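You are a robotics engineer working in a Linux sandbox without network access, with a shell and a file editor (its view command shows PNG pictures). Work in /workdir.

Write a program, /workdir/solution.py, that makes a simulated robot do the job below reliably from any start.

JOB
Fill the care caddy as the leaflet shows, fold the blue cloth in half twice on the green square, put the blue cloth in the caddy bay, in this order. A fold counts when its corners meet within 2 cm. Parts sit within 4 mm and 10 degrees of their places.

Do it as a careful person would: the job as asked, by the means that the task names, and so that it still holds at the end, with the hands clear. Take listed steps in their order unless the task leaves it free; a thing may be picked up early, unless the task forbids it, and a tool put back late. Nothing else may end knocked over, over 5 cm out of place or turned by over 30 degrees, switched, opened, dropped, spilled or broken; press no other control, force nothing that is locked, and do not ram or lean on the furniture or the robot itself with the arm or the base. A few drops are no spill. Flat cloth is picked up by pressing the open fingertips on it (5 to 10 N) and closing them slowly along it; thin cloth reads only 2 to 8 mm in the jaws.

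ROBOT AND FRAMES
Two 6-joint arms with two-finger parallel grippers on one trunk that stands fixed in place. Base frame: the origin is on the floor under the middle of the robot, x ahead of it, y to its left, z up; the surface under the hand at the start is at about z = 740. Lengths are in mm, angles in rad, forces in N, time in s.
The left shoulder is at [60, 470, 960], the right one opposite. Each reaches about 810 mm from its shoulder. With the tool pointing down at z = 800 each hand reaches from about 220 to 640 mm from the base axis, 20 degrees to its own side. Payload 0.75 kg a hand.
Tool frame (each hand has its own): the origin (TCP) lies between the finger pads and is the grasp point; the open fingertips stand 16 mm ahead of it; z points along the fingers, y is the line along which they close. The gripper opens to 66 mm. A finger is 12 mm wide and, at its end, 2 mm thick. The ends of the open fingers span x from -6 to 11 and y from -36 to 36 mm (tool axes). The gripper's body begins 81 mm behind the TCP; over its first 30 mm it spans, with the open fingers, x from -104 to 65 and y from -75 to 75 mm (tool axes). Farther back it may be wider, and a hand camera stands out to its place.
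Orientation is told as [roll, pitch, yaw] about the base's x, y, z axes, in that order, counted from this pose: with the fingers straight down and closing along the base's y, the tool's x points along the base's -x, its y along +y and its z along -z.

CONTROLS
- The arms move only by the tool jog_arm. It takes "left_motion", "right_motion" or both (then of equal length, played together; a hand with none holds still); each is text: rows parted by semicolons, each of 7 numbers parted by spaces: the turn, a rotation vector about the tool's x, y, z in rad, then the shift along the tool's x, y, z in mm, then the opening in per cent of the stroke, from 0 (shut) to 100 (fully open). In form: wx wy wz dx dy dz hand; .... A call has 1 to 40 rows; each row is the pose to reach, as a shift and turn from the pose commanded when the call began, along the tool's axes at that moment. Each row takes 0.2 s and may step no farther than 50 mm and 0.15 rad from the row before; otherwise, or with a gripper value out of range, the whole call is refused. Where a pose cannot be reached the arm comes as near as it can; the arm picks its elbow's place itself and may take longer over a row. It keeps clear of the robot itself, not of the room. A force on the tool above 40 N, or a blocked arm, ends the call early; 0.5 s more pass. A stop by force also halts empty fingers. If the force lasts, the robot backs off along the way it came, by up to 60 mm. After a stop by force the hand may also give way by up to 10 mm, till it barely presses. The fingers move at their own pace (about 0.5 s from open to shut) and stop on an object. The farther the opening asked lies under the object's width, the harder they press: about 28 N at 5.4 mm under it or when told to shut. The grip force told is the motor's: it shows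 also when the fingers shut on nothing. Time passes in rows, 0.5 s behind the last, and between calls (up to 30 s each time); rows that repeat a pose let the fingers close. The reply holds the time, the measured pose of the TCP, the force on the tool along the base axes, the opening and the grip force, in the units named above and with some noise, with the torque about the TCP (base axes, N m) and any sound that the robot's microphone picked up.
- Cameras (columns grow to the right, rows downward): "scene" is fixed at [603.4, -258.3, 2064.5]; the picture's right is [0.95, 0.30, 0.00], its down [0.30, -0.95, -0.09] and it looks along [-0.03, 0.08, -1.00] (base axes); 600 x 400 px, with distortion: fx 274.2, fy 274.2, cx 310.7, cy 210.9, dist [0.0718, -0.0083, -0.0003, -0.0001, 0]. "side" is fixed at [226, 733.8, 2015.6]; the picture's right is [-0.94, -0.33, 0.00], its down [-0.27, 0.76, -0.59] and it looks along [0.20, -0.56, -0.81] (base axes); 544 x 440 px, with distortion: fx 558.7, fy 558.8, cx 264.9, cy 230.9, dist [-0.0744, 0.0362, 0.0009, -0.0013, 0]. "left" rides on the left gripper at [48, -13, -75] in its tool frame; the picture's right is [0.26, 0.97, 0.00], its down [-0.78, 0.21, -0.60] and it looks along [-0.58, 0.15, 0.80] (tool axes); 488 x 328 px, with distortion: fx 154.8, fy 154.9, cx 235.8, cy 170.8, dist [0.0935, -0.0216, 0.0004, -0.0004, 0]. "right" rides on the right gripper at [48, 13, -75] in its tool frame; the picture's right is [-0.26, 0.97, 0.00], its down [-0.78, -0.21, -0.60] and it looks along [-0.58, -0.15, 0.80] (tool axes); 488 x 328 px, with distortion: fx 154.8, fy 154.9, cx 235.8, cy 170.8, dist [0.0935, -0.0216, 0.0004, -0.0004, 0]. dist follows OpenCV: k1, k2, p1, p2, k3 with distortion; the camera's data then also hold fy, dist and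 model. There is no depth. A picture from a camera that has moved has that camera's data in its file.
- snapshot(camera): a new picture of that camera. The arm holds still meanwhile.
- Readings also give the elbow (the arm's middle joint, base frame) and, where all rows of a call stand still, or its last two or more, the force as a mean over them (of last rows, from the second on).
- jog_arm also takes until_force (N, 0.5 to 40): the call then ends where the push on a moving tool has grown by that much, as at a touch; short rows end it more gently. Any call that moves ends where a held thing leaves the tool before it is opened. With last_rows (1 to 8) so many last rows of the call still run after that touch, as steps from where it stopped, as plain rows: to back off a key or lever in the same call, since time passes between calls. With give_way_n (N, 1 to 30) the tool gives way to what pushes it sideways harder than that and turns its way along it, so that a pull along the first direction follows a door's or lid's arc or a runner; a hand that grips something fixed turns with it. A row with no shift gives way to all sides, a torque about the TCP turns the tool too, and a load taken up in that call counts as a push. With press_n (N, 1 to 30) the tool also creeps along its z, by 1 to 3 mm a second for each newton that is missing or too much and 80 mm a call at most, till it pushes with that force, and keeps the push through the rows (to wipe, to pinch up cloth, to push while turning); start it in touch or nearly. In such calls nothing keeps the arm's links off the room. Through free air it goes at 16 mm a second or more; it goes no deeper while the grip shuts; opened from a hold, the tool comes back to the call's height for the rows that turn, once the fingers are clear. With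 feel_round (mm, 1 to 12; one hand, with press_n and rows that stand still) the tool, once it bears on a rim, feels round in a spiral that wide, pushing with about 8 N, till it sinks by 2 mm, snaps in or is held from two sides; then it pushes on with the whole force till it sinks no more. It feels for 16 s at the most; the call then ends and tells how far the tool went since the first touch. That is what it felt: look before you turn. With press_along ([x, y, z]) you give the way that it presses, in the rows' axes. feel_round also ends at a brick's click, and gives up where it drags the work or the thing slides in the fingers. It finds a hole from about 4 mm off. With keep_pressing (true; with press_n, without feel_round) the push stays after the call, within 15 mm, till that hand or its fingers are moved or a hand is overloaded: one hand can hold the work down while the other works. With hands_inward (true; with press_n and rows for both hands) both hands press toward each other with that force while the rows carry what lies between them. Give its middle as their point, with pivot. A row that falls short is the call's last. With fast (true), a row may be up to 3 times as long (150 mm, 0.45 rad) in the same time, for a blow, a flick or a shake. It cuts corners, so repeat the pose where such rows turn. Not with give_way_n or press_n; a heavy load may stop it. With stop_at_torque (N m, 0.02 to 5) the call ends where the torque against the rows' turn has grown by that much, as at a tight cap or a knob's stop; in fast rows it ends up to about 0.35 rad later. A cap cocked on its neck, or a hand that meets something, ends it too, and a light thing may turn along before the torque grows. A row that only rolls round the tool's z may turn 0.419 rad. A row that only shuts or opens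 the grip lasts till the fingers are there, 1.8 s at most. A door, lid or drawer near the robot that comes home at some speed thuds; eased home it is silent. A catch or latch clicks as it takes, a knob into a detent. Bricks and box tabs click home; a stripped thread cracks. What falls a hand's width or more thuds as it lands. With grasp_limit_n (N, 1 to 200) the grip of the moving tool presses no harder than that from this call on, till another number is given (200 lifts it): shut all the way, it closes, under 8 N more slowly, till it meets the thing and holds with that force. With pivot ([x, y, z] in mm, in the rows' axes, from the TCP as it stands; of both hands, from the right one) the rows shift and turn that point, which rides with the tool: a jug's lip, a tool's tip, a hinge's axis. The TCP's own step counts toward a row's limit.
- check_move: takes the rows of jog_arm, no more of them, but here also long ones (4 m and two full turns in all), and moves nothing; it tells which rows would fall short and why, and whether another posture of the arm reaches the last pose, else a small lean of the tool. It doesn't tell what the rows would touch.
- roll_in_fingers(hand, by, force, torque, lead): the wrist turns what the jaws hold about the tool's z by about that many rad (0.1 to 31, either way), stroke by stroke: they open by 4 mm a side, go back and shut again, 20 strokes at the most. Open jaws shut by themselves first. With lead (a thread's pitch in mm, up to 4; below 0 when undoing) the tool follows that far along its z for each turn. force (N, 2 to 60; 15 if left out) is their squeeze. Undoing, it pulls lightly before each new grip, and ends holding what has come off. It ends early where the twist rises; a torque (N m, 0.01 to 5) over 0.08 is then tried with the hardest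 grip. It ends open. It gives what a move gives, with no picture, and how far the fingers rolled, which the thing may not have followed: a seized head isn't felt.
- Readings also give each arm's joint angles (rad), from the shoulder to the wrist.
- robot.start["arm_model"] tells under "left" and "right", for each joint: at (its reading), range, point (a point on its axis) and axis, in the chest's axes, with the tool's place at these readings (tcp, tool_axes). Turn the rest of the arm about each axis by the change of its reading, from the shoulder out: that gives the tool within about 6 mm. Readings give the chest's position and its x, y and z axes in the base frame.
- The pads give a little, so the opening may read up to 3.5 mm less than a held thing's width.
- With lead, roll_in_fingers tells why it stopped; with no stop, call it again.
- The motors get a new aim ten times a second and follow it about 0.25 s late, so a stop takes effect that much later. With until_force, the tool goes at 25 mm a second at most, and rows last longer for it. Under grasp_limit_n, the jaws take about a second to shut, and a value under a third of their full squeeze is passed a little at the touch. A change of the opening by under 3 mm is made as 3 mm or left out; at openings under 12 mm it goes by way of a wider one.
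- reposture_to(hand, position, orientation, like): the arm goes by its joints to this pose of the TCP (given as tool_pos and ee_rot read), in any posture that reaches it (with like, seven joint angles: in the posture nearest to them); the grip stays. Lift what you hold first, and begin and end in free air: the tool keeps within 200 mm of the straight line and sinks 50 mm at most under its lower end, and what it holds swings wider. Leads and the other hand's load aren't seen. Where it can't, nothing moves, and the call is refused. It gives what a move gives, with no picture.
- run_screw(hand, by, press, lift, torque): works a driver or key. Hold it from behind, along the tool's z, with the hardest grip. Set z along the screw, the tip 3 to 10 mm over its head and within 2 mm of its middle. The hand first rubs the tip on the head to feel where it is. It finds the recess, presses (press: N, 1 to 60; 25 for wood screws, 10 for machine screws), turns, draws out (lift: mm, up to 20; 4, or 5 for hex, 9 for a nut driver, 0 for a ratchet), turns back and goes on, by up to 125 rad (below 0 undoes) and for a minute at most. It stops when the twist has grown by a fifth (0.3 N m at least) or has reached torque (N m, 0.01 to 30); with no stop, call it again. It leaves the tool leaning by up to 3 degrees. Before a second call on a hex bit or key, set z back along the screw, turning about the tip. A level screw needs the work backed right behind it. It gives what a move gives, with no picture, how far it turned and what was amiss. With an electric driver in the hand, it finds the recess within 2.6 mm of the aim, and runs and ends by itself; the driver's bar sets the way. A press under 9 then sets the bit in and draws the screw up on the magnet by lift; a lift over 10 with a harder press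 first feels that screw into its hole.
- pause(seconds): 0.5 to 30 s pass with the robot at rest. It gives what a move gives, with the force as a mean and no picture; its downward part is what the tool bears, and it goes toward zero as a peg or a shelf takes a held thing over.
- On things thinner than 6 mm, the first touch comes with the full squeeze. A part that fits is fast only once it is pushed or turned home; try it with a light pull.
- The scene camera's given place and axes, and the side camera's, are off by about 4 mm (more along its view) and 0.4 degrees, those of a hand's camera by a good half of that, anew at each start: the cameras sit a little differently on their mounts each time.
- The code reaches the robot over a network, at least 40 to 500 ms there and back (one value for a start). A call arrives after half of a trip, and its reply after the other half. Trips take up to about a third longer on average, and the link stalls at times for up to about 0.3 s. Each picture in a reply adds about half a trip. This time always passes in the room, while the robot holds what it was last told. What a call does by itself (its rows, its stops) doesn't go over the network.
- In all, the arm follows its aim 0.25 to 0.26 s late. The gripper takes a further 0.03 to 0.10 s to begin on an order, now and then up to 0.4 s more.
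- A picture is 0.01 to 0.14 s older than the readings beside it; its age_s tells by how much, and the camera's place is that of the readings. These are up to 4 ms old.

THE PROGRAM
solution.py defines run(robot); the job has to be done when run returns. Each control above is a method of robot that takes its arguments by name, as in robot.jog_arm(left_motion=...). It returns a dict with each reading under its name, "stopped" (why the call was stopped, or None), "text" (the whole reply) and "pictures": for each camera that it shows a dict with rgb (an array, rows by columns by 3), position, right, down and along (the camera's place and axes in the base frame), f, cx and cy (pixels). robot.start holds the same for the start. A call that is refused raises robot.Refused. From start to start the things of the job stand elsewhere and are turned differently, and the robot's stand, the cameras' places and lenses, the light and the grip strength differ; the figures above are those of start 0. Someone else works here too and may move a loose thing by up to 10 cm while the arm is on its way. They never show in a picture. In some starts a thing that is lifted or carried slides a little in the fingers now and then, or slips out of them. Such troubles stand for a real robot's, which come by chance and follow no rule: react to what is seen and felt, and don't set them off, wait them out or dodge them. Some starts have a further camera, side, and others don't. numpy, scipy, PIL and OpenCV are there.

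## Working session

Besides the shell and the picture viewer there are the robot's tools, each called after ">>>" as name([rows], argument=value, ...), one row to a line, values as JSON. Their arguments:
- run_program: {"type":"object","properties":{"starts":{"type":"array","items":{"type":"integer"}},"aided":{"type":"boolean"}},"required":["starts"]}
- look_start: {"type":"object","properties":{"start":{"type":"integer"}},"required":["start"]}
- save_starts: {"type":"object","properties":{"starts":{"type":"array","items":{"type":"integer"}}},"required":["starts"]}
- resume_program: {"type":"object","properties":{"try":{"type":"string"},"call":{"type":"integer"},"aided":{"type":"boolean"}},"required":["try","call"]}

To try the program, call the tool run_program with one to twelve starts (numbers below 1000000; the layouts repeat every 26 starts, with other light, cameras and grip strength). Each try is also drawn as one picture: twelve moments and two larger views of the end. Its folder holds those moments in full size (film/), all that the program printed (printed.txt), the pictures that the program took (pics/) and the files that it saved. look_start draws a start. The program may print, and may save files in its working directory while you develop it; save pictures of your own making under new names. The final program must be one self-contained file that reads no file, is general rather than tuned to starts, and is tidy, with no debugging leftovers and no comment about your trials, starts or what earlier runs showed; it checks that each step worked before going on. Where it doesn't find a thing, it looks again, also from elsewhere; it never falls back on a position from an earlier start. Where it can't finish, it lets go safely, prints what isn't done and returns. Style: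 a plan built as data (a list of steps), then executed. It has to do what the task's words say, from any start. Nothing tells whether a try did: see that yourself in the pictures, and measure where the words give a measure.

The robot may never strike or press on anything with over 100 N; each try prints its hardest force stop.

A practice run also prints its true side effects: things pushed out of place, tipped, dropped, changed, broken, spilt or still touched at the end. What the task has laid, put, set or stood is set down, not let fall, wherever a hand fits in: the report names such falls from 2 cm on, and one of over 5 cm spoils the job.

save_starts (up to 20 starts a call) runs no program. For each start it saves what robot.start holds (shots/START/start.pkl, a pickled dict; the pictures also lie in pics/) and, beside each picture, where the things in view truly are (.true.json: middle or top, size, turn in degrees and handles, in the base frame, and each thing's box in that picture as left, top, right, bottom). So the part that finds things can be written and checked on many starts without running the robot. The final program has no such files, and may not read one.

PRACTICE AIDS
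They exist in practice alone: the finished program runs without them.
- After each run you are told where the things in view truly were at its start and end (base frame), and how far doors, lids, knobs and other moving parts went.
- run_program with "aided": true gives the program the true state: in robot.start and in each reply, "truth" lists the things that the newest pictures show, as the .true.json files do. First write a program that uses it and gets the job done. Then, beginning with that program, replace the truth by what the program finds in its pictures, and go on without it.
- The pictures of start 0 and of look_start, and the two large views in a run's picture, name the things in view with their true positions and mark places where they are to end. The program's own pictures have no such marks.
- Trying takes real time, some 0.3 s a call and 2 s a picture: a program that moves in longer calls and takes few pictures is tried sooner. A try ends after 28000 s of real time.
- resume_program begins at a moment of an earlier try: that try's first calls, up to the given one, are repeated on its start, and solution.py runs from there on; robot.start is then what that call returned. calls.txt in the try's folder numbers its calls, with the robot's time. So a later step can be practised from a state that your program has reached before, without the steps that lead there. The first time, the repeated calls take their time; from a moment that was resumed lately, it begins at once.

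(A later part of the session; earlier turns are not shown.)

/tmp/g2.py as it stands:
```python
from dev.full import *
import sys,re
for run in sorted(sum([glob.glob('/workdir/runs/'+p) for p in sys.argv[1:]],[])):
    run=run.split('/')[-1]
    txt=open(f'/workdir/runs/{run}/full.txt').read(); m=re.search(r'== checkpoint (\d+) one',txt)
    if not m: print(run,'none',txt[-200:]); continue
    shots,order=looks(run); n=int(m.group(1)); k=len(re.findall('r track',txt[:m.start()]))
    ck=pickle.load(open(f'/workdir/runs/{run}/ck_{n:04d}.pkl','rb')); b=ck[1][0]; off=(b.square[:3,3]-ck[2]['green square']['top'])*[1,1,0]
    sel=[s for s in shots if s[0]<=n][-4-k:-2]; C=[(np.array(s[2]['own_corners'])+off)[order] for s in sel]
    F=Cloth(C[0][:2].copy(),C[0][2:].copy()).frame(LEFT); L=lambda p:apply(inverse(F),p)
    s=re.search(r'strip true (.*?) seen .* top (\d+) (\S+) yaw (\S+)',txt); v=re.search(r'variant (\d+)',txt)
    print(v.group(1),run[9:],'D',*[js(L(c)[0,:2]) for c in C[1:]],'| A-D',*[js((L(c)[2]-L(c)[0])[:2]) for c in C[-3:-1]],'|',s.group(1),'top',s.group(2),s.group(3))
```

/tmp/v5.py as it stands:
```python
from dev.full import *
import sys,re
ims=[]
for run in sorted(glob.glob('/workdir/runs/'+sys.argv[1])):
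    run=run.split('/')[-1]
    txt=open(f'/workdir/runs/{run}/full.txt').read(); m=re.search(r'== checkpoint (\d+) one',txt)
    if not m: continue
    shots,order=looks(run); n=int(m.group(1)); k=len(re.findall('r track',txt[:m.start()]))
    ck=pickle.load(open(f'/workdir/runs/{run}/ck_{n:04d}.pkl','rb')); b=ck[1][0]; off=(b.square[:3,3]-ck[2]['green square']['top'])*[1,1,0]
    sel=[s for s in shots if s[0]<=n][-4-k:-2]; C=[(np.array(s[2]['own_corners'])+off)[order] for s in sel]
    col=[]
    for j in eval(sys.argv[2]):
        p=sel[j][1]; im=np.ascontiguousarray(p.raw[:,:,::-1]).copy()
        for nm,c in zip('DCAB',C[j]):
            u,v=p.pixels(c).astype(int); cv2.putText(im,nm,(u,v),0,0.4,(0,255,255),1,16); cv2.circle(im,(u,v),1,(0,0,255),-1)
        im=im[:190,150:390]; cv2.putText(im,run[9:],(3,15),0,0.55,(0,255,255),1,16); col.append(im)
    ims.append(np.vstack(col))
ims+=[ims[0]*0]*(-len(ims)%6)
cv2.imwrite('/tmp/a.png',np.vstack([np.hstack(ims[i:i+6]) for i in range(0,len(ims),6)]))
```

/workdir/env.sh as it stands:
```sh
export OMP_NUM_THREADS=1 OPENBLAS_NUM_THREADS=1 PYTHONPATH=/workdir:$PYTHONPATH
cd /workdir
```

>>> run_program(starts=[785,787,788,804,811,813,814,830,837,839,840,856], aided=true)

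```text
start 785: the program ran to its end; ended at 221 s after 83 calls; force stops 0; side effects: none; picture: runs/114_start785/film.png
truly, at the start (base frame, mm): grease tub middle [310.0, 216.0, 764.0], turned 100.0 degrees; oil bottle middle [394.0, -87.0, 785.0], turned 147.0 degrees; red nozzle brush middle [308.0, -87.0, 793.0], turned -75.0 degrees; yellow nozzle brush middle [391.0, -194.0, 793.0], turned -64.0 degrees; purple nozzle brush middle [361.0, 33.0, 793.0], turned -57.0 degrees; grease tub lid middle [294.0, 75.0, 746.0], turned 90.0 degrees; oil bottle cap middle [338.0, -228.0, 749.0], turned 133.0 degrees; blue cloth middle [576.0, -182.0, 741.0], its own corners [[425.0, -46.0, 751.0], [438.0, -324.0, 741.0], [720.0, -314.0, 741.0], [704.0, -33.0, 743.0]], 100% lying open; green square top [577.0, -565.0, 740.0], turned 90.0 degrees; caddy bay top [512.0, 50.0, 744.0], turned 90.0 degrees; care caddy middle [512.0, 105.0, 750.0], turned -90.0 degrees
truly, at the end (base frame, mm): grease tub middle [310.0, 216.0, 764.0], turned 100.0 degrees; oil bottle middle [394.0, -87.0, 785.0], turned 147.0 degrees; red nozzle brush middle [308.0, -87.0, 793.0], turned -75.0 degrees; yellow nozzle brush middle [391.0, -194.0, 793.0], turned -64.0 degrees; purple nozzle brush middle [361.0, 33.0, 793.0], turned -57.0 degrees; grease tub lid middle [294.0, 75.0, 746.0], turned 90.0 degrees; oil bottle cap middle [338.0, -228.0, 749.0], turned 133.0 degrees; blue cloth middle [411.0, -460.0, 743.0], its own corners [[347.0, -313.0, 741.0], [345.0, -595.0, 741.0], [344.0, -598.0, 743.0], [350.0, -323.0, 746.0]], 52% lying open; green square top [577.0, -565.0, 740.0], turned 90.0 degrees; caddy bay top [512.0, 50.0, 744.0], turned 90.0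 degrees; seal tin middle [472.0, 667.0, 750.0], turned -78.0 degrees; folded orange t-shirt middle [498.0, -1029.0, 749.0], turned -91.0 degrees; filter cartridge middle [652.0, 668.0, 750.0], turned -90.0 degrees; care caddy middle [512.0, 105.0, 750.0], turned -90.0 degrees; folded orange t-shirt middle [481.0, -1034.0, 769.0], turned -89.0 degrees
truly, parts that move: white spares box right front ear turns from 90 (shut) to 0 (open) degrees: -0 at the start, -0 to -0 on the way, -0 at the end

start 787: the program ran to its end; ended at 228 s after 91 calls; force stops 0; side effects: none; picture: runs/114_start787/film.png
truly, at the start (base frame, mm): grease tub middle [356.0, 228.0, 764.0], turned 39.0 degrees; oil bottle middle [407.0, 60.0, 785.0], turned 23.0 degrees; red nozzle brush middle [392.0, -102.0, 793.0], turned -92.0 degrees; yellow nozzle brush middle [427.0, -226.0, 793.0], turned -94.0 degrees; purple nozzle brush middle [388.0, -36.0, 793.0], turned -79.0 degrees; grease tub lid middle [385.0, 130.0, 746.0], turned -162.0 degrees; oil bottle cap middle [409.0, -152.0, 749.0], turned 113.0 degrees; blue cloth middle [618.0, -195.0, 741.0], its own corners [[468.0, -53.0, 741.0], [476.0, -334.0, 741.0], [759.0, -332.0, 741.0], [752.0, -51.0, 743.0]], 100% lying open; green square top [627.0, -565.0, 740.0], turned 90.0 degrees; caddy bay top [562.0, 50.0, 744.0], turned 90.0 degrees; care caddy middle [562.0, 105.0, 750.0], turned -90.0 degrees
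truly, at the end (base frame, mm): grease tub middle [356.0, 228.0, 764.0], turned 39.0 degrees; oil bottle middle [407.0, 60.0, 785.0], turned 23.0 degrees; red nozzle brush middle [392.0, -102.0, 793.0], turned -92.0 degrees; yellow nozzle brush middle [427.0, -226.0, 793.0], turned -94.0 degrees; purple nozzle brush middle [388.0, -36.0, 793.0], turned -79.0 degrees; grease tub lid middle [385.0, 130.0, 746.0], turned -162.0 degrees; oil bottle cap middle [409.0, -152.0, 749.0], turned 113.0 degrees; blue cloth middle [413.0, -485.0, 746.0], its own corners [[355.0, -335.0, 741.0], [350.0, -617.0, 741.0], [347.0, -619.0, 743.0], [375.0, -347.0, 743.0]], 50% lying open; green square top [627.0, -565.0, 740.0], turned 90.0 degrees; caddy bay top [562.0, 50.0, 744.0], turned 90.0 degrees; seal tin middle [522.0, 667.0, 750.0], turned -78.0 degrees; fuse carton middle [612.0, 663.0, 750.0], turned -96.0 degrees; white spares box right front ear middle [530.0, 770.0, 741.0], turned to -0.0 degrees (shut 90.0, open 0.0); folded orange t-shirt middle [548.0, -1029.0, 749.0], turned -91.0 degrees; folded orange t-shirt middle [531.0, -1034.0, 769.0], turned -89.0 degrees
truly, parts that move: white spares box right front ear turns from 90 (shut) to 0 (open) degrees: -0 at the start, -0 to -0 on the way, -0 at the end

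start 788: the program ran to its end; ended at 197 s after 79 calls; force stops 0; side effects: none; picture: runs/114_start788/film.png
truly, at the start (base frame, mm): grease tub middle [379.0, 282.0, 764.0], turned 115.0 degrees; oil bottle middle [372.0, -158.0, 785.0], turned 141.0 degrees; red nozzle brush middle [346.0, 0.0, 793.0], turned -84.0 degrees; yellow nozzle brush middle [412.0, -78.0, 793.0], turned -108.0 degrees; purple nozzle brush middle [459.0, -55.0, 793.0], turned -61.0 degrees; grease tub lid middle [375.0, 120.0, 746.0], turned 73.0 degrees; oil bottle cap middle [383.0, 200.0, 749.0], turned 123.0 degrees; blue cloth middle [621.0, -150.0, 741.0], its own corners [[481.0, 1.0, 741.0], [470.0, -280.0, 741.0], [753.0, -296.0, 741.0], [764.0, -15.0, 743.0]], 100% lying open; green square top [627.0, -515.0, 740.0], turned 90.0 degrees; caddy bay top [562.0, 100.0, 744.0], turned 90.0 degrees; care caddy middle [562.0, 155.0, 750.0], turned -90.0 degrees
truly, at the end (base frame, mm): grease tub middle [379.0, 282.0, 764.0], turned 115.0 degrees; oil bottle middle [372.0, -158.0, 785.0], turned 141.0 degrees; red nozzle brush middle [346.0, 0.0, 793.0], turned -84.0 degrees; yellow nozzle brush middle [412.0, -78.0, 793.0], turned -108.0 degrees; purple nozzle brush middle [459.0, -55.0, 793.0], turned -61.0 degrees; grease tub lid middle [375.0, 120.0, 746.0], turned 73.0 degrees; oil bottle cap middle [383.0, 200.0, 749.0], turned 123.0 degrees; blue cloth middle [417.0, -486.0, 745.0], its own corners [[358.0, -338.0, 741.0], [354.0, -620.0, 741.0], [352.0, -622.0, 743.0], [350.0, -353.0, 750.0]], 54% lying open; green square top [627.0, -515.0, 740.0], turned 90.0 degrees; caddy bay top [562.0, 100.0, 744.0], turned 90.0 degrees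; folded orange t-shirt middle [548.0, -979.0, 749.0], turned -91.0 degrees; folded orange t-shirt middle [531.0, -984.0, 769.0], turned -89.0 degrees; care caddy middle [562.0, 155.0, 750.0], turned -90.0 degrees

start 804: the program ran to its end; ended at 204 s after 79 calls; force stops 0; side effects: none; picture: runs/114_start804/film.png
truly, at the start (base frame, mm): grease tub middle [373.0, 199.0, 764.0], turned 75.0 degrees; oil bottle middle [365.0, 24.0, 785.0], turned -178.0 degrees; red nozzle brush middle [331.0, -69.0, 793.0], turned -57.0 degrees; yellow nozzle brush middle [345.0, -159.0, 793.0], turned -97.0 degrees; purple nozzle brush middle [284.0, -88.0, 793.0], turned -58.0 degrees; grease tub lid middle [318.0, 100.0, 746.0], turned 104.0 degrees; oil bottle cap middle [329.0, -208.0, 749.0], turned 140.0 degrees; blue cloth middle [506.0, -219.0, 741.0], its own corners [[357.0, -76.0, 741.0], [363.0, -357.0, 741.0], [646.0, -356.0, 741.0], [641.0, -76.0, 743.0]], 100% lying open; green square top [577.0, -565.0, 740.0], turned 90.0 degrees; caddy bay top [512.0, 50.0, 744.0], turned 90.0 degrees; care caddy middle [512.0, 105.0, 750.0], turned -90.0 degrees
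truly, at the end (base frame, mm): grease tub middle [373.0, 199.0, 764.0], turned 75.0 degrees; oil bottle middle [365.0, 24.0, 785.0], turned -178.0 degrees; red nozzle brush middle [331.0, -69.0, 793.0], turned -57.0 degrees; yellow nozzle brush middle [345.0, -159.0, 793.0], turned -97.0 degrees; purple nozzle brush middle [284.0, -88.0, 793.0], turned -58.0 degrees; grease tub lid middle [318.0, 100.0, 746.0], turned 104.0 degrees; oil bottle cap middle [329.0, -208.0, 749.0], turned -138.0 degrees; blue cloth middle [397.0, -464.0, 743.0], its own corners [[332.0, -318.0, 741.0], [333.0, -600.0, 741.0], [331.0, -602.0, 743.0], [332.0, -327.0, 745.0]], 54% lying open; green square top [577.0, -565.0, 740.0], turned 90.0 degrees; caddy bay top [512.0, 50.0, 744.0], turned 90.0 degrees; seal tin middle [472.0, 668.0, 750.0], turned -78.0 degrees; fuse carton middle [562.0, 663.0, 750.0], turned -96.0 degrees; white spares box right front ear middle [479.0, 771.0, 741.0], turned to -0.0 degrees (shut 90.0, open 0.0); folded orange t-shirt middle [498.0, -1029.0, 749.0], turned -91.0 degrees; filter cartridge middle [652.0, 668.0, 750.0], turned -90.0 degrees; folded orange t-shirt middle [481.0, -1034.0, 769.0], turned -89.0 degrees
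truly, parts that move: white spares box right front ear turns from 90 (shut) to 0 (open) degrees: -0 at the start, -0 to -0 on the way, -0 at the end

start 811: the program ran to its end; ended at 222 s after 84 calls; force stops 0; side effects: none; picture: runs/114_start811/film.png
truly, at the start (base frame, mm): grease tub middle [310.0, 216.0, 764.0], turned 100.0 degrees; oil bottle middle [394.0, -87.0, 785.0], turned 147.0 degrees; red nozzle brush middle [308.0, -87.0, 793.0], turned -75.0 degrees; yellow nozzle brush middle [391.0, -194.0, 793.0], turned -64.0 degrees; purple nozzle brush middle [361.0, 33.0, 793.0], turned -57.0 degrees; grease tub lid middle [294.0, 75.0, 746.0], turned 90.0 degrees; oil bottle cap middle [338.0, -228.0, 749.0], turned 133.0 degrees; blue cloth middle [576.0, -182.0, 741.0], its own corners [[425.0, -46.0, 751.0], [438.0, -324.0, 741.0], [720.0, -314.0, 741.0], [704.0, -33.0, 743.0]], 100% lying open; green square top [577.0, -565.0, 740.0], turned 90.0 degrees; caddy bay top [512.0, 50.0, 744.0], turned 90.0 degrees; care caddy middle [512.0, 105.0, 750.0], turned -90.0 degrees
truly, at the end (base frame, mm): grease tub middle [310.0, 216.0, 764.0], turned 100.0 degrees; oil bottle middle [394.0, -87.0, 785.0], turned 147.0 degrees; red nozzle brush middle [308.0, -87.0, 793.0], turned -75.0 degrees; yellow nozzle brush middle [391.0, -194.0, 793.0], turned -64.0 degrees; purple nozzle brush middle [361.0, 33.0, 793.0], turned -57.0 degrees; grease tub lid middle [294.0, 75.0, 746.0], turned 90.0 degrees; oil bottle cap middle [338.0, -228.0, 749.0], turned 133.0 degrees; blue cloth middle [409.0, -447.0, 745.0], its own corners [[336.0, -306.0, 741.0], [342.0, -587.0, 741.0], [415.0, -578.0, 743.0], [340.0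, -313.0, 743.0]], 49% lying open; green square top [577.0, -565.0, 740.0], turned 90.0 degrees; caddy bay top [512.0, 50.0, 744.0], turned 90.0 degrees; fuse carton middle [562.0, 663.0, 750.0], turned -96.0 degrees; filter cartridge middle [652.0, 668.0, 750.0], turned -90.0 degrees; care caddy middle [512.0, 105.0, 750.0], turned -90.0 degrees; folded orange t-shirt middle [498.0, -1029.0, 749.0], turned -91.0 degrees; folded orange t-shirt middle [481.0, -1034.0, 769.0], turned -89.0 degrees
truly, parts that move: white spares box right front ear turns from 90 (shut) to 0 (open) degrees: -0 at the start, -0 to -0 on the way, -0 at the end

start 813: the program ran to its end; ended at 213 s after 91 calls; force stops 0; side effects: none; picture: runs/114_start813/film.png
truly, at the start (base frame, mm): grease tub middle [356.0, 228.0, 764.0], turned 39.0 degrees; oil bottle middle [407.0, 60.0, 785.0], turned 23.0 degrees; red nozzle brush middle [392.0, -102.0, 793.0], turned -92.0 degrees; yellow nozzle brush middle [427.0, -226.0, 793.0], turned -94.0 degrees; purple nozzle brush middle [388.0, -36.0, 793.0], turned -79.0 degrees; grease tub lid middle [385.0, 130.0, 746.0], turned -162.0 degrees; oil bottle cap middle [409.0, -152.0, 749.0], turned 113.0 degrees; blue cloth middle [618.0, -195.0, 741.0], its own corners [[468.0, -53.0, 741.0], [476.0, -334.0, 741.0], [759.0, -332.0, 741.0], [752.0, -51.0, 743.0]], 100% lying open; green square top [627.0, -565.0, 740.0], turned 90.0 degrees; caddy bay top [562.0, 50.0, 744.0], turned 90.0 degrees; care caddy middle [562.0, 105.0, 750.0], turned -90.0 degrees
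truly, at the end (base frame, mm): grease tub middle [356.0, 228.0, 764.0], turned 39.0 degrees; oil bottle middle [407.0, 60.0, 785.0], turned 23.0 degrees; red nozzle brush middle [392.0, -102.0, 793.0], turned -92.0 degrees; yellow nozzle brush middle [427.0, -226.0, 793.0], turned -94.0 degrees; purple nozzle brush middle [388.0, -36.0, 793.0], turned -79.0 degrees; grease tub lid middle [385.0, 130.0, 746.0], turned -162.0 degrees; oil bottle cap middle [409.0, -152.0, 749.0], turned 113.0 degrees; blue cloth middle [422.0, -489.0, 743.0], its own corners [[348.0, -343.0, 741.0], [351.0, -624.0, 741.0], [371.0, -634.0, 741.0], [350.0, -356.0, 743.0]], 54% lying open; green square top [627.0, -565.0, 740.0], turned 90.0 degrees; caddy bay top [562.0, 50.0, 744.0], turned 90.0 degrees; seal tin middle [522.0, 667.0, 750.0], turned -78.0 degrees; fuse carton middle [612.0, 663.0, 750.0], turned -96.0 degrees; folded orange t-shirt middle [548.0, -1029.0, 749.0], turned -91.0 degrees; folded orange t-shirt middle [531.0, -1034.0, 769.0], turned -89.0 degrees; white spares box right front ear middle [530.0, 770.0, 741.0], turned to -0.0 degrees (shut 90.0, open 0.0)
truly, parts that move: white spares box right front ear turns from 90 (shut) to 0 (open) degrees: -0 at the start, -0 to -0 on the way, -0 at the end

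start 814: the program ran to its end; ended at 200 s after 79 calls; force stops 0; side effects: none; picture: runs/114_start814/film.png
truly, at the start (base frame, mm): grease tub middle [379.0, 282.0, 764.0], turned 115.0 degrees; oil bottle middle [372.0, -158.0, 785.0], turned 141.0 degrees; red nozzle brush middle [346.0, 0.0, 793.0], turned -84.0 degrees; yellow nozzle brush middle [412.0, -78.0, 793.0], turned -108.0 degrees; purple nozzle brush middle [459.0, -55.0, 793.0], turned -61.0 degrees; grease tub lid middle [375.0, 120.0, 746.0], turned 73.0 degrees; oil bottle cap middle [383.0, 200.0, 749.0], turned 123.0 degrees; blue cloth middle [621.0, -150.0, 741.0], its own corners [[481.0, 1.0, 741.0], [470.0, -280.0, 741.0], [753.0, -296.0, 741.0], [764.0, -15.0, 743.0]], 100% lying open; green square top [627.0, -515.0, 740.0], turned 90.0 degrees; caddy bay top [562.0, 100.0, 744.0], turned 90.0 degrees; care caddy middle [562.0, 155.0, 750.0], turned -90.0 degrees
truly, at the end (base frame, mm): grease tub middle [379.0, 282.0, 764.0], turned 115.0 degrees; oil bottle middle [372.0, -158.0, 785.0], turned 141.0 degrees; red nozzle brush middle [346.0, 0.0, 793.0], turned -84.0 degrees; yellow nozzle brush middle [412.0, -78.0, 793.0], turned -108.0 degrees; purple nozzle brush middle [459.0, -55.0, 793.0], turned -61.0 degrees; grease tub lid middle [375.0, 120.0, 746.0], turned 73.0 degrees; oil bottle cap middle [383.0, 200.0, 749.0], turned 123.0 degrees; blue cloth middle [423.0, -492.0, 743.0], its own corners [[348.0, -344.0, 741.0], [352.0, -626.0, 741.0], [375.0, -639.0, 742.0], [349.0, -360.0, 743.0]], 54% lying open; green square top [627.0, -515.0, 740.0], turned 90.0 degrees; caddy bay top [562.0, 100.0, 744.0], turned 90.0 degrees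; folded orange t-shirt middle [548.0, -979.0, 749.0], turned -91.0 degrees; folded orange t-shirt middle [531.0, -984.0, 769.0], turned -89.0 degrees; seal tin middle [522.0, 717.0, 750.0], turned -78.0 degrees; care caddy middle [562.0, 155.0, 750.0], turned -90.0 degrees; fuse carton middle [612.0, 713.0, 750.0], turned -96.0 degrees
truly, parts that move: white spares box right front ear turns from 90 (shut) to 0 (open) degrees: -0 at the start, -0 to -0 on the way, -0 at the end

start 830: the program ran to its end; ended at 205 s after 83 calls; force stops 0; side effects: none; picture: runs/114_start830/film.png
truly, at the start (base frame, mm): grease tub middle [373.0, 199.0, 764.0], turned 75.0 degrees; oil bottle middle [365.0, 24.0, 785.0], turned -178.0 degrees; red nozzle brush middle [331.0, -69.0, 793.0], turned -57.0 degrees; yellow nozzle brush middle [345.0, -159.0, 793.0], turned -97.0 degrees; purple nozzle brush middle [284.0, -88.0, 793.0], turned -58.0 degrees; grease tub lid middle [318.0, 100.0, 746.0], turned 104.0 degrees; oil bottle cap middle [329.0, -208.0, 749.0], turned 140.0 degrees; blue cloth middle [506.0, -219.0, 741.0], its own corners [[357.0, -76.0, 741.0], [363.0, -357.0, 741.0], [646.0, -356.0, 741.0], [641.0, -76.0, 743.0]], 100% lying open; green square top [577.0, -565.0, 740.0], turned 90.0 degrees; caddy bay top [512.0, 50.0, 744.0], turned 90.0 degrees; care caddy middle [512.0, 105.0, 750.0], turned -90.0 degrees
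truly, at the end (base frame, mm): grease tub middle [373.0, 199.0, 764.0], turned 75.0 degrees; oil bottle middle [365.0, 24.0, 785.0], turned -178.0 degrees; red nozzle brush middle [331.0, -69.0, 793.0], turned -57.0 degrees; yellow nozzle brush middle [345.0, -159.0, 793.0], turned -97.0 degrees; purple nozzle brush middle [284.0, -88.0, 793.0], turned -58.0 degrees; grease tub lid middle [318.0, 100.0, 746.0], turned 104.0 degrees; oil bottle cap middle [329.0, -207.0, 749.0], turned 102.0 degrees; blue cloth middle [376.0, -415.0, 743.0], its own corners [[272.0, -287.0, 741.0], [326.0, -563.0, 741.0], [365.0, -563.0, 742.0], [290.0, -294.0, 743.0]], 55% lying open; green square top [577.0, -565.0, 740.0], turned 90.0 degrees; caddy bay top [512.0, 50.0, 744.0], turned 90.0 degrees; seal tin middle [472.0, 667.0, 750.0], turned -78.0 degrees; fuse carton middle [562.0, 663.0, 750.0], turned -96.0 degrees; white spares box right front ear middle [480.0, 770.0, 741.0], turned to -0.0 degrees (shut 90.0, open 0.0); filter cartridge middle [652.0, 668.0, 750.0], turned -90.0 degrees; care caddy middle [512.0, 105.0, 750.0], turned -90.0 degrees; folded orange t-shirt middle [498.0, -1029.0, 749.0], turned -91.0 degrees
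truly, parts that move: white spares box right front ear turns from 90 (shut) to 0 (open) degrees: -0 at the start, -0 to -0 on the way, -0 at the end

start 837: the program ran to its end; ended at 256 s after 96 calls; force stops 0; side effects: none; picture: runs/114_start837/film.png
truly, at the start (base frame, mm): grease tub middle [309.0, 216.0, 764.0], turned 100.0 degrees; oil bottle middle [394.0, -87.0, 785.0], turned 147.0 degrees; red nozzle brush middle [308.0, -86.0, 793.0], turned -75.0 degrees; yellow nozzle brush middle [391.0, -194.0, 793.0], turned -64.0 degrees; purple nozzle brush middle [361.0, 33.0, 793.0], turned -57.0 degrees; grease tub lid middle [294.0, 75.0, 746.0], turned 90.0 degrees; oil bottle cap middle [338.0, -228.0, 749.0], turned 133.0 degrees; blue cloth middle [576.0, -181.0, 741.0], its own corners [[425.0, -46.0, 751.0], [438.0, -324.0, 741.0], [721.0, -313.0, 741.0], [704.0, -33.0, 743.0]], 100% lying open; green square top [577.0, -565.0, 740.0], turned 90.0 degrees; caddy bay top [512.0, 50.0, 744.0], turned 90.0 degrees; care caddy middle [512.0, 105.0, 750.0], turned -90.0 degrees
truly, at the end (base frame, mm): grease tub middle [309.0, 216.0, 764.0], turned 100.0 degrees; oil bottle middle [394.0, -87.0, 785.0], turned 147.0 degrees; red nozzle brush middle [308.0, -86.0, 793.0], turned -75.0 degrees; yellow nozzle brush middle [391.0, -194.0, 793.0], turned -64.0 degrees; purple nozzle brush middle [361.0, 33.0, 793.0], turned -57.0 degrees; grease tub lid middle [294.0, 75.0, 746.0], turned 90.0 degrees; oil bottle cap middle [338.0, -228.0, 749.0], turned 133.0 degrees; blue cloth middle [393.0, -429.0, 742.0], its own corners [[304.0, -293.0, 741.0], [334.0, -572.0, 741.0], [350.0, -575.0, 743.0], [320.0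, -296.0, 743.0]], 54% lying open; green square top [577.0, -565.0, 740.0], turned 90.0 degrees; caddy bay top [512.0, 50.0, 744.0], turned 90.0 degrees; seal tin middle [472.0, 668.0, 750.0], turned -78.0 degrees; fuse carton middle [562.0, 663.0, 750.0], turned -96.0 degrees; white spares box right front ear middle [479.0, 771.0, 741.0], turned to -0.0 degrees (shut 90.0, open 0.0); folded orange t-shirt middle [498.0, -1029.0, 749.0], turned -91.0 degrees; care caddy middle [512.0, 105.0, 750.0], turned -90.0 degrees; filter cartridge middle [652.0, 668.0, 750.0], turned -90.0 degrees
truly, parts that move: white spares box right front ear turns from 90 (shut) to 0 (open) degrees: -0 at the start, -0 to -0 on the way, -0 at the end

start 839: the program ran to its end; ended at 227 s after 89 calls; force stops 0; side effects: none; picture: runs/114_start839/film.png
truly, at the start (base frame, mm): grease tub middle [356.0, 228.0, 764.0], turned 39.0 degrees; oil bottle middle [407.0, 61.0, 785.0], turned 23.0 degrees; red nozzle brush middle [393.0, -102.0, 793.0], turned -92.0 degrees; yellow nozzle brush middle [428.0, -225.0, 793.0], turned -94.0 degrees; purple nozzle brush middle [388.0, -36.0, 793.0], turned -79.0 degrees; grease tub lid middle [385.0, 130.0, 746.0], turned -162.0 degrees; oil bottle cap middle [409.0, -152.0, 749.0], turned 113.0 degrees; blue cloth middle [618.0, -195.0, 741.0], its own corners [[468.0, -53.0, 741.0], [476.0, -334.0, 741.0], [759.0, -331.0, 741.0], [752.0, -50.0, 743.0]], 100% lying open; green square top [627.0, -565.0, 740.0], turned 90.0 degrees; caddy bay top [562.0, 50.0, 744.0], turned 90.0 degrees; care caddy middle [562.0, 105.0, 750.0], turned -90.0 degrees
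truly, at the end (base frame, mm): grease tub middle [356.0, 228.0, 764.0], turned 39.0 degrees; oil bottle middle [407.0, 61.0, 785.0], turned 23.0 degrees; red nozzle brush middle [393.0, -102.0, 793.0], turned -92.0 degrees; yellow nozzle brush middle [428.0, -225.0, 793.0], turned -94.0 degrees; purple nozzle brush middle [388.0, -36.0, 793.0], turned -79.0 degrees; grease tub lid middle [385.0, 130.0, 746.0], turned -162.0 degrees; oil bottle cap middle [409.0, -152.0, 749.0], turned 113.0 degrees; blue cloth middle [414.0, -492.0, 742.0], its own corners [[351.0, -344.0, 741.0], [349.0, -625.0, 741.0], [349.0, -636.0, 742.0], [343.0, -357.0, 741.0]], 55% lying open; green square top [627.0, -565.0, 740.0], turned 90.0 degrees; caddy bay top [562.0, 50.0, 744.0], turned 90.0 degrees; seal tin middle [522.0, 668.0, 750.0], turned -78.0 degrees; fuse carton middle [612.0, 663.0, 750.0], turned -96.0 degrees; folded orange t-shirt middle [548.0, -1029.0, 749.0], turned -91.0 degrees; folded orange t-shirt middle [531.0, -1034.0, 769.0], turned -89.0 degrees; white spares box right front ear middle [529.0, 771.0, 741.0], turned to -0.0 degrees (shut 90.0, open 0.0)
truly, parts that move: white spares box right front ear turns from 90 (shut) to 0 (open) degrees: -0 at the start, -0 to -0 on the way, -0 at the end

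start 840: the program ran to its end; ended at 215 s after 92 calls; force stops 0; side effects: none; picture: runs/114_start840/film.png
truly, at the start (base frame, mm): grease tub middle [379.0, 282.0, 764.0], turned 115.0 degrees; oil bottle middle [372.0, -158.0, 785.0], turned 141.0 degrees; red nozzle brush middle [346.0, 0.0, 793.0], turned -84.0 degrees; yellow nozzle brush middle [412.0, -78.0, 793.0], turned -108.0 degrees; purple nozzle brush middle [459.0, -55.0, 793.0], turned -61.0 degrees; grease tub lid middle [375.0, 120.0, 746.0], turned 73.0 degrees; oil bottle cap middle [383.0, 200.0, 749.0], turned 123.0 degrees; blue cloth middle [621.0, -150.0, 741.0], its own corners [[481.0, 1.0, 741.0], [470.0, -280.0, 741.0], [753.0, -296.0, 741.0], [764.0, -15.0, 743.0]], 100% lying open; green square top [627.0, -515.0, 740.0], turned 90.0 degrees; caddy bay top [562.0, 100.0, 744.0], turned 90.0 degrees; care caddy middle [562.0, 155.0, 750.0], turned -90.0 degrees
truly, at the end (base frame, mm): grease tub middle [379.0, 282.0, 764.0], turned 115.0 degrees; oil bottle middle [372.0, -158.0, 785.0], turned 141.0 degrees; red nozzle brush middle [346.0, 0.0, 793.0], turned -84.0 degrees; yellow nozzle brush middle [412.0, -78.0, 793.0], turned -108.0 degrees; purple nozzle brush middle [459.0, -55.0, 793.0], turned -61.0 degrees; grease tub lid middle [375.0, 120.0, 746.0], turned 73.0 degrees; blue cloth middle [413.0, -493.0, 746.0], its own corners [[350.0, -346.0, 741.0], [350.0, -628.0, 741.0], [349.0, -625.0, 742.0], [359.0, -360.0, 744.0]], 50% lying open; green square top [627.0, -515.0, 740.0], turned 90.0 degrees; caddy bay top [562.0, 100.0, 744.0], turned 90.0 degrees; folded orange t-shirt middle [548.0, -979.0, 749.0], turned -91.0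 degrees; folded orange t-shirt middle [531.0, -984.0, 769.0], turned -89.0 degrees; seal tin middle [522.0, 717.0, 750.0], turned -78.0 degrees; care caddy middle [562.0, 155.0, 750.0], turned -90.0 degrees; fuse carton middle [612.0, 713.0, 750.0], turned -96.0 degrees

start 856: the program ran to its end; ended at 188 s after 79 calls; force stops 0; side effects: none; picture: runs/114_start856/film.png
truly, at the start (base frame, mm): grease tub middle [373.0, 199.0, 764.0], turned 75.0 degrees; oil bottle middle [365.0, 24.0, 785.0], turned -178.0 degrees; red nozzle brush middle [331.0, -69.0, 793.0], turned -57.0 degrees; yellow nozzle brush middle [345.0, -159.0, 793.0], turned -97.0 degrees; purple nozzle brush middle [284.0, -88.0, 793.0], turned -58.0 degrees; grease tub lid middle [318.0, 100.0, 746.0], turned 104.0 degrees; oil bottle cap middle [329.0, -208.0, 749.0], turned 140.0 degrees; blue cloth middle [506.0, -219.0, 741.0], its own corners [[357.0, -76.0, 741.0], [363.0, -357.0, 741.0], [646.0, -356.0, 741.0], [641.0, -76.0, 743.0]], 100% lying open; green square top [577.0, -565.0, 740.0], turned 90.0 degrees; caddy bay top [512.0, 50.0, 744.0], turned 90.0 degrees; care caddy middle [512.0, 105.0, 750.0], turned -90.0 degrees; caddy leaflet middle [747.0, 32.0, 873.0], turned -91.0 degrees
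truly, at the end (base frame, mm): grease tub middle [373.0, 199.0, 764.0], turned 75.0 degrees; oil bottle middle [365.0, 24.0, 785.0], turned -178.0 degrees; red nozzle brush middle [331.0, -69.0, 793.0], turned -57.0 degrees; yellow nozzle brush middle [345.0, -159.0, 793.0], turned -97.0 degrees; purple nozzle brush middle [284.0, -88.0, 793.0], turned -58.0 degrees; grease tub lid middle [318.0, 100.0, 746.0], turned 104.0 degrees; oil bottle cap middle [329.0, -205.0, 749.0], turned 98.0 degrees; blue cloth middle [398.0, -458.0, 747.0], its own corners [[332.0, -314.0, 741.0], [338.0, -596.0, 741.0], [336.0, -588.0, 742.0], [340.0, -327.0, 744.0]], 48% lying open; green square top [577.0, -565.0, 740.0], turned 90.0 degrees; caddy bay top [512.0, 50.0, 744.0], turned 90.0 degrees; seal tin middle [472.0, 668.0, 750.0], turned -78.0 degrees; fuse carton middle [562.0, 663.0, 750.0], turned -96.0 degrees; white spares box right front ear middle [479.0, 771.0, 741.0], turned to -0.0 degrees (shut 90.0, open 0.0); filter cartridge middle [652.0, 668.0, 750.0], turned -90.0 degrees; folded orange t-shirt middle [498.0, -1029.0, 749.0], turned -91.0 degrees; folded orange t-shirt middle [481.0, -1034.0, 769.0], turned -89.0 degrees
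truly, parts that move: white spares box right front ear turns from 90 (shut) to 0 (open) degrees: -0 at the start, -0 to -0 on the way, -0 at the end
```

```bash
cd /workdir && . ./env.sh && python /tmp/g2.py '114_*' | cut -c1-220; python /tmp/v5.py '114_*' '(1,2)'
```

```text
0 785 D [5,-4] [5,-4] [5,-5] [5,-5] [5,-5] | A-D [10,30] [14,16] | A [3,10] B [-1,-3] top 20 [134,131,134,134,123,92,72]
0 787 D [10,-7] [10,-8] [10,-8] [10,-9] [10,-9] | A-D [8,30] [9,16] | A [20,12] B [-3,-2] top 39 [108,112,125,132,135,136,139]
0 788 D [8,-6] [7,-6] [7,-6] [8,-8] [8,-8] | A-D [9,27] [11,14] | A [-8,15] B [-2,-2] top 27 [125,128,125,130,133,138,141]
0 804 D [8,-6] [7,-6] [7,-7] [8,-8] [8,-8] | A-D [9,27] [12,13] | A [0,9] B [-2,-2] top 19 [135,133,133,134,134,136,137]
1 811 D [5,-7] [-7,-14] [-8,-15] [-8,-15] [-8,-15] | A-D [21,25] [20,11] | A [4,7] B [73,7] top 24 [139,134,133,130,129,114,85]
1 813 D [7,-11] [5,-12] [5,-12] [4,-11] [4,-11] | A-D [2,36] [6,20] | A [2,13] B [20,-10] top 20 [143,143,145,146,148,144,145]
1 814 D [2,-7] [1,-8] [0,-8] [-3,-8] [-3,-8] | A-D [0,37] [7,22] | A [1,16] B [23,-13] top 20 [140,141,143,144,146,141,145]
1 830 D [-3,-7] [-23,-15] [-34,-21] [-41,-29] [-50,-37] | A-D [31,31] [26,15] | A [16,10] B [38,-7] top 27 [140,140,140,140,140,137,139]
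2 837 D [0,-14] [-12,-18] [-24,-21] [-27,-27] [-29,-34] | A-D [31,28] [30,14] | A [16,5] B [16,-5] top 19 [140,142,141,144,145,118,92]
2 839 D [8,-9] [8,-10] [7,-10] [8,-10] [7,-10] | A-D [2,36] [4,21] | A [-8,13] B [0,-11] top 18 [129,130,130,132,133,135,139]
2 840 D [9,-6] [8,-6] [8,-6] [8,-6] [8,-7] | A-D [8,29] [11,13] | A [9,14] B [-1,3] top 35 [116,120,124,126,130,136,136]
2 856 D [8,-8] [8,-9] [8,-9] [8,-9] [8,-9] | A-D [10,25] [13,11] | A [8,13] B [-2,8] top 37 [119,125,127,130,134,139,139]
```

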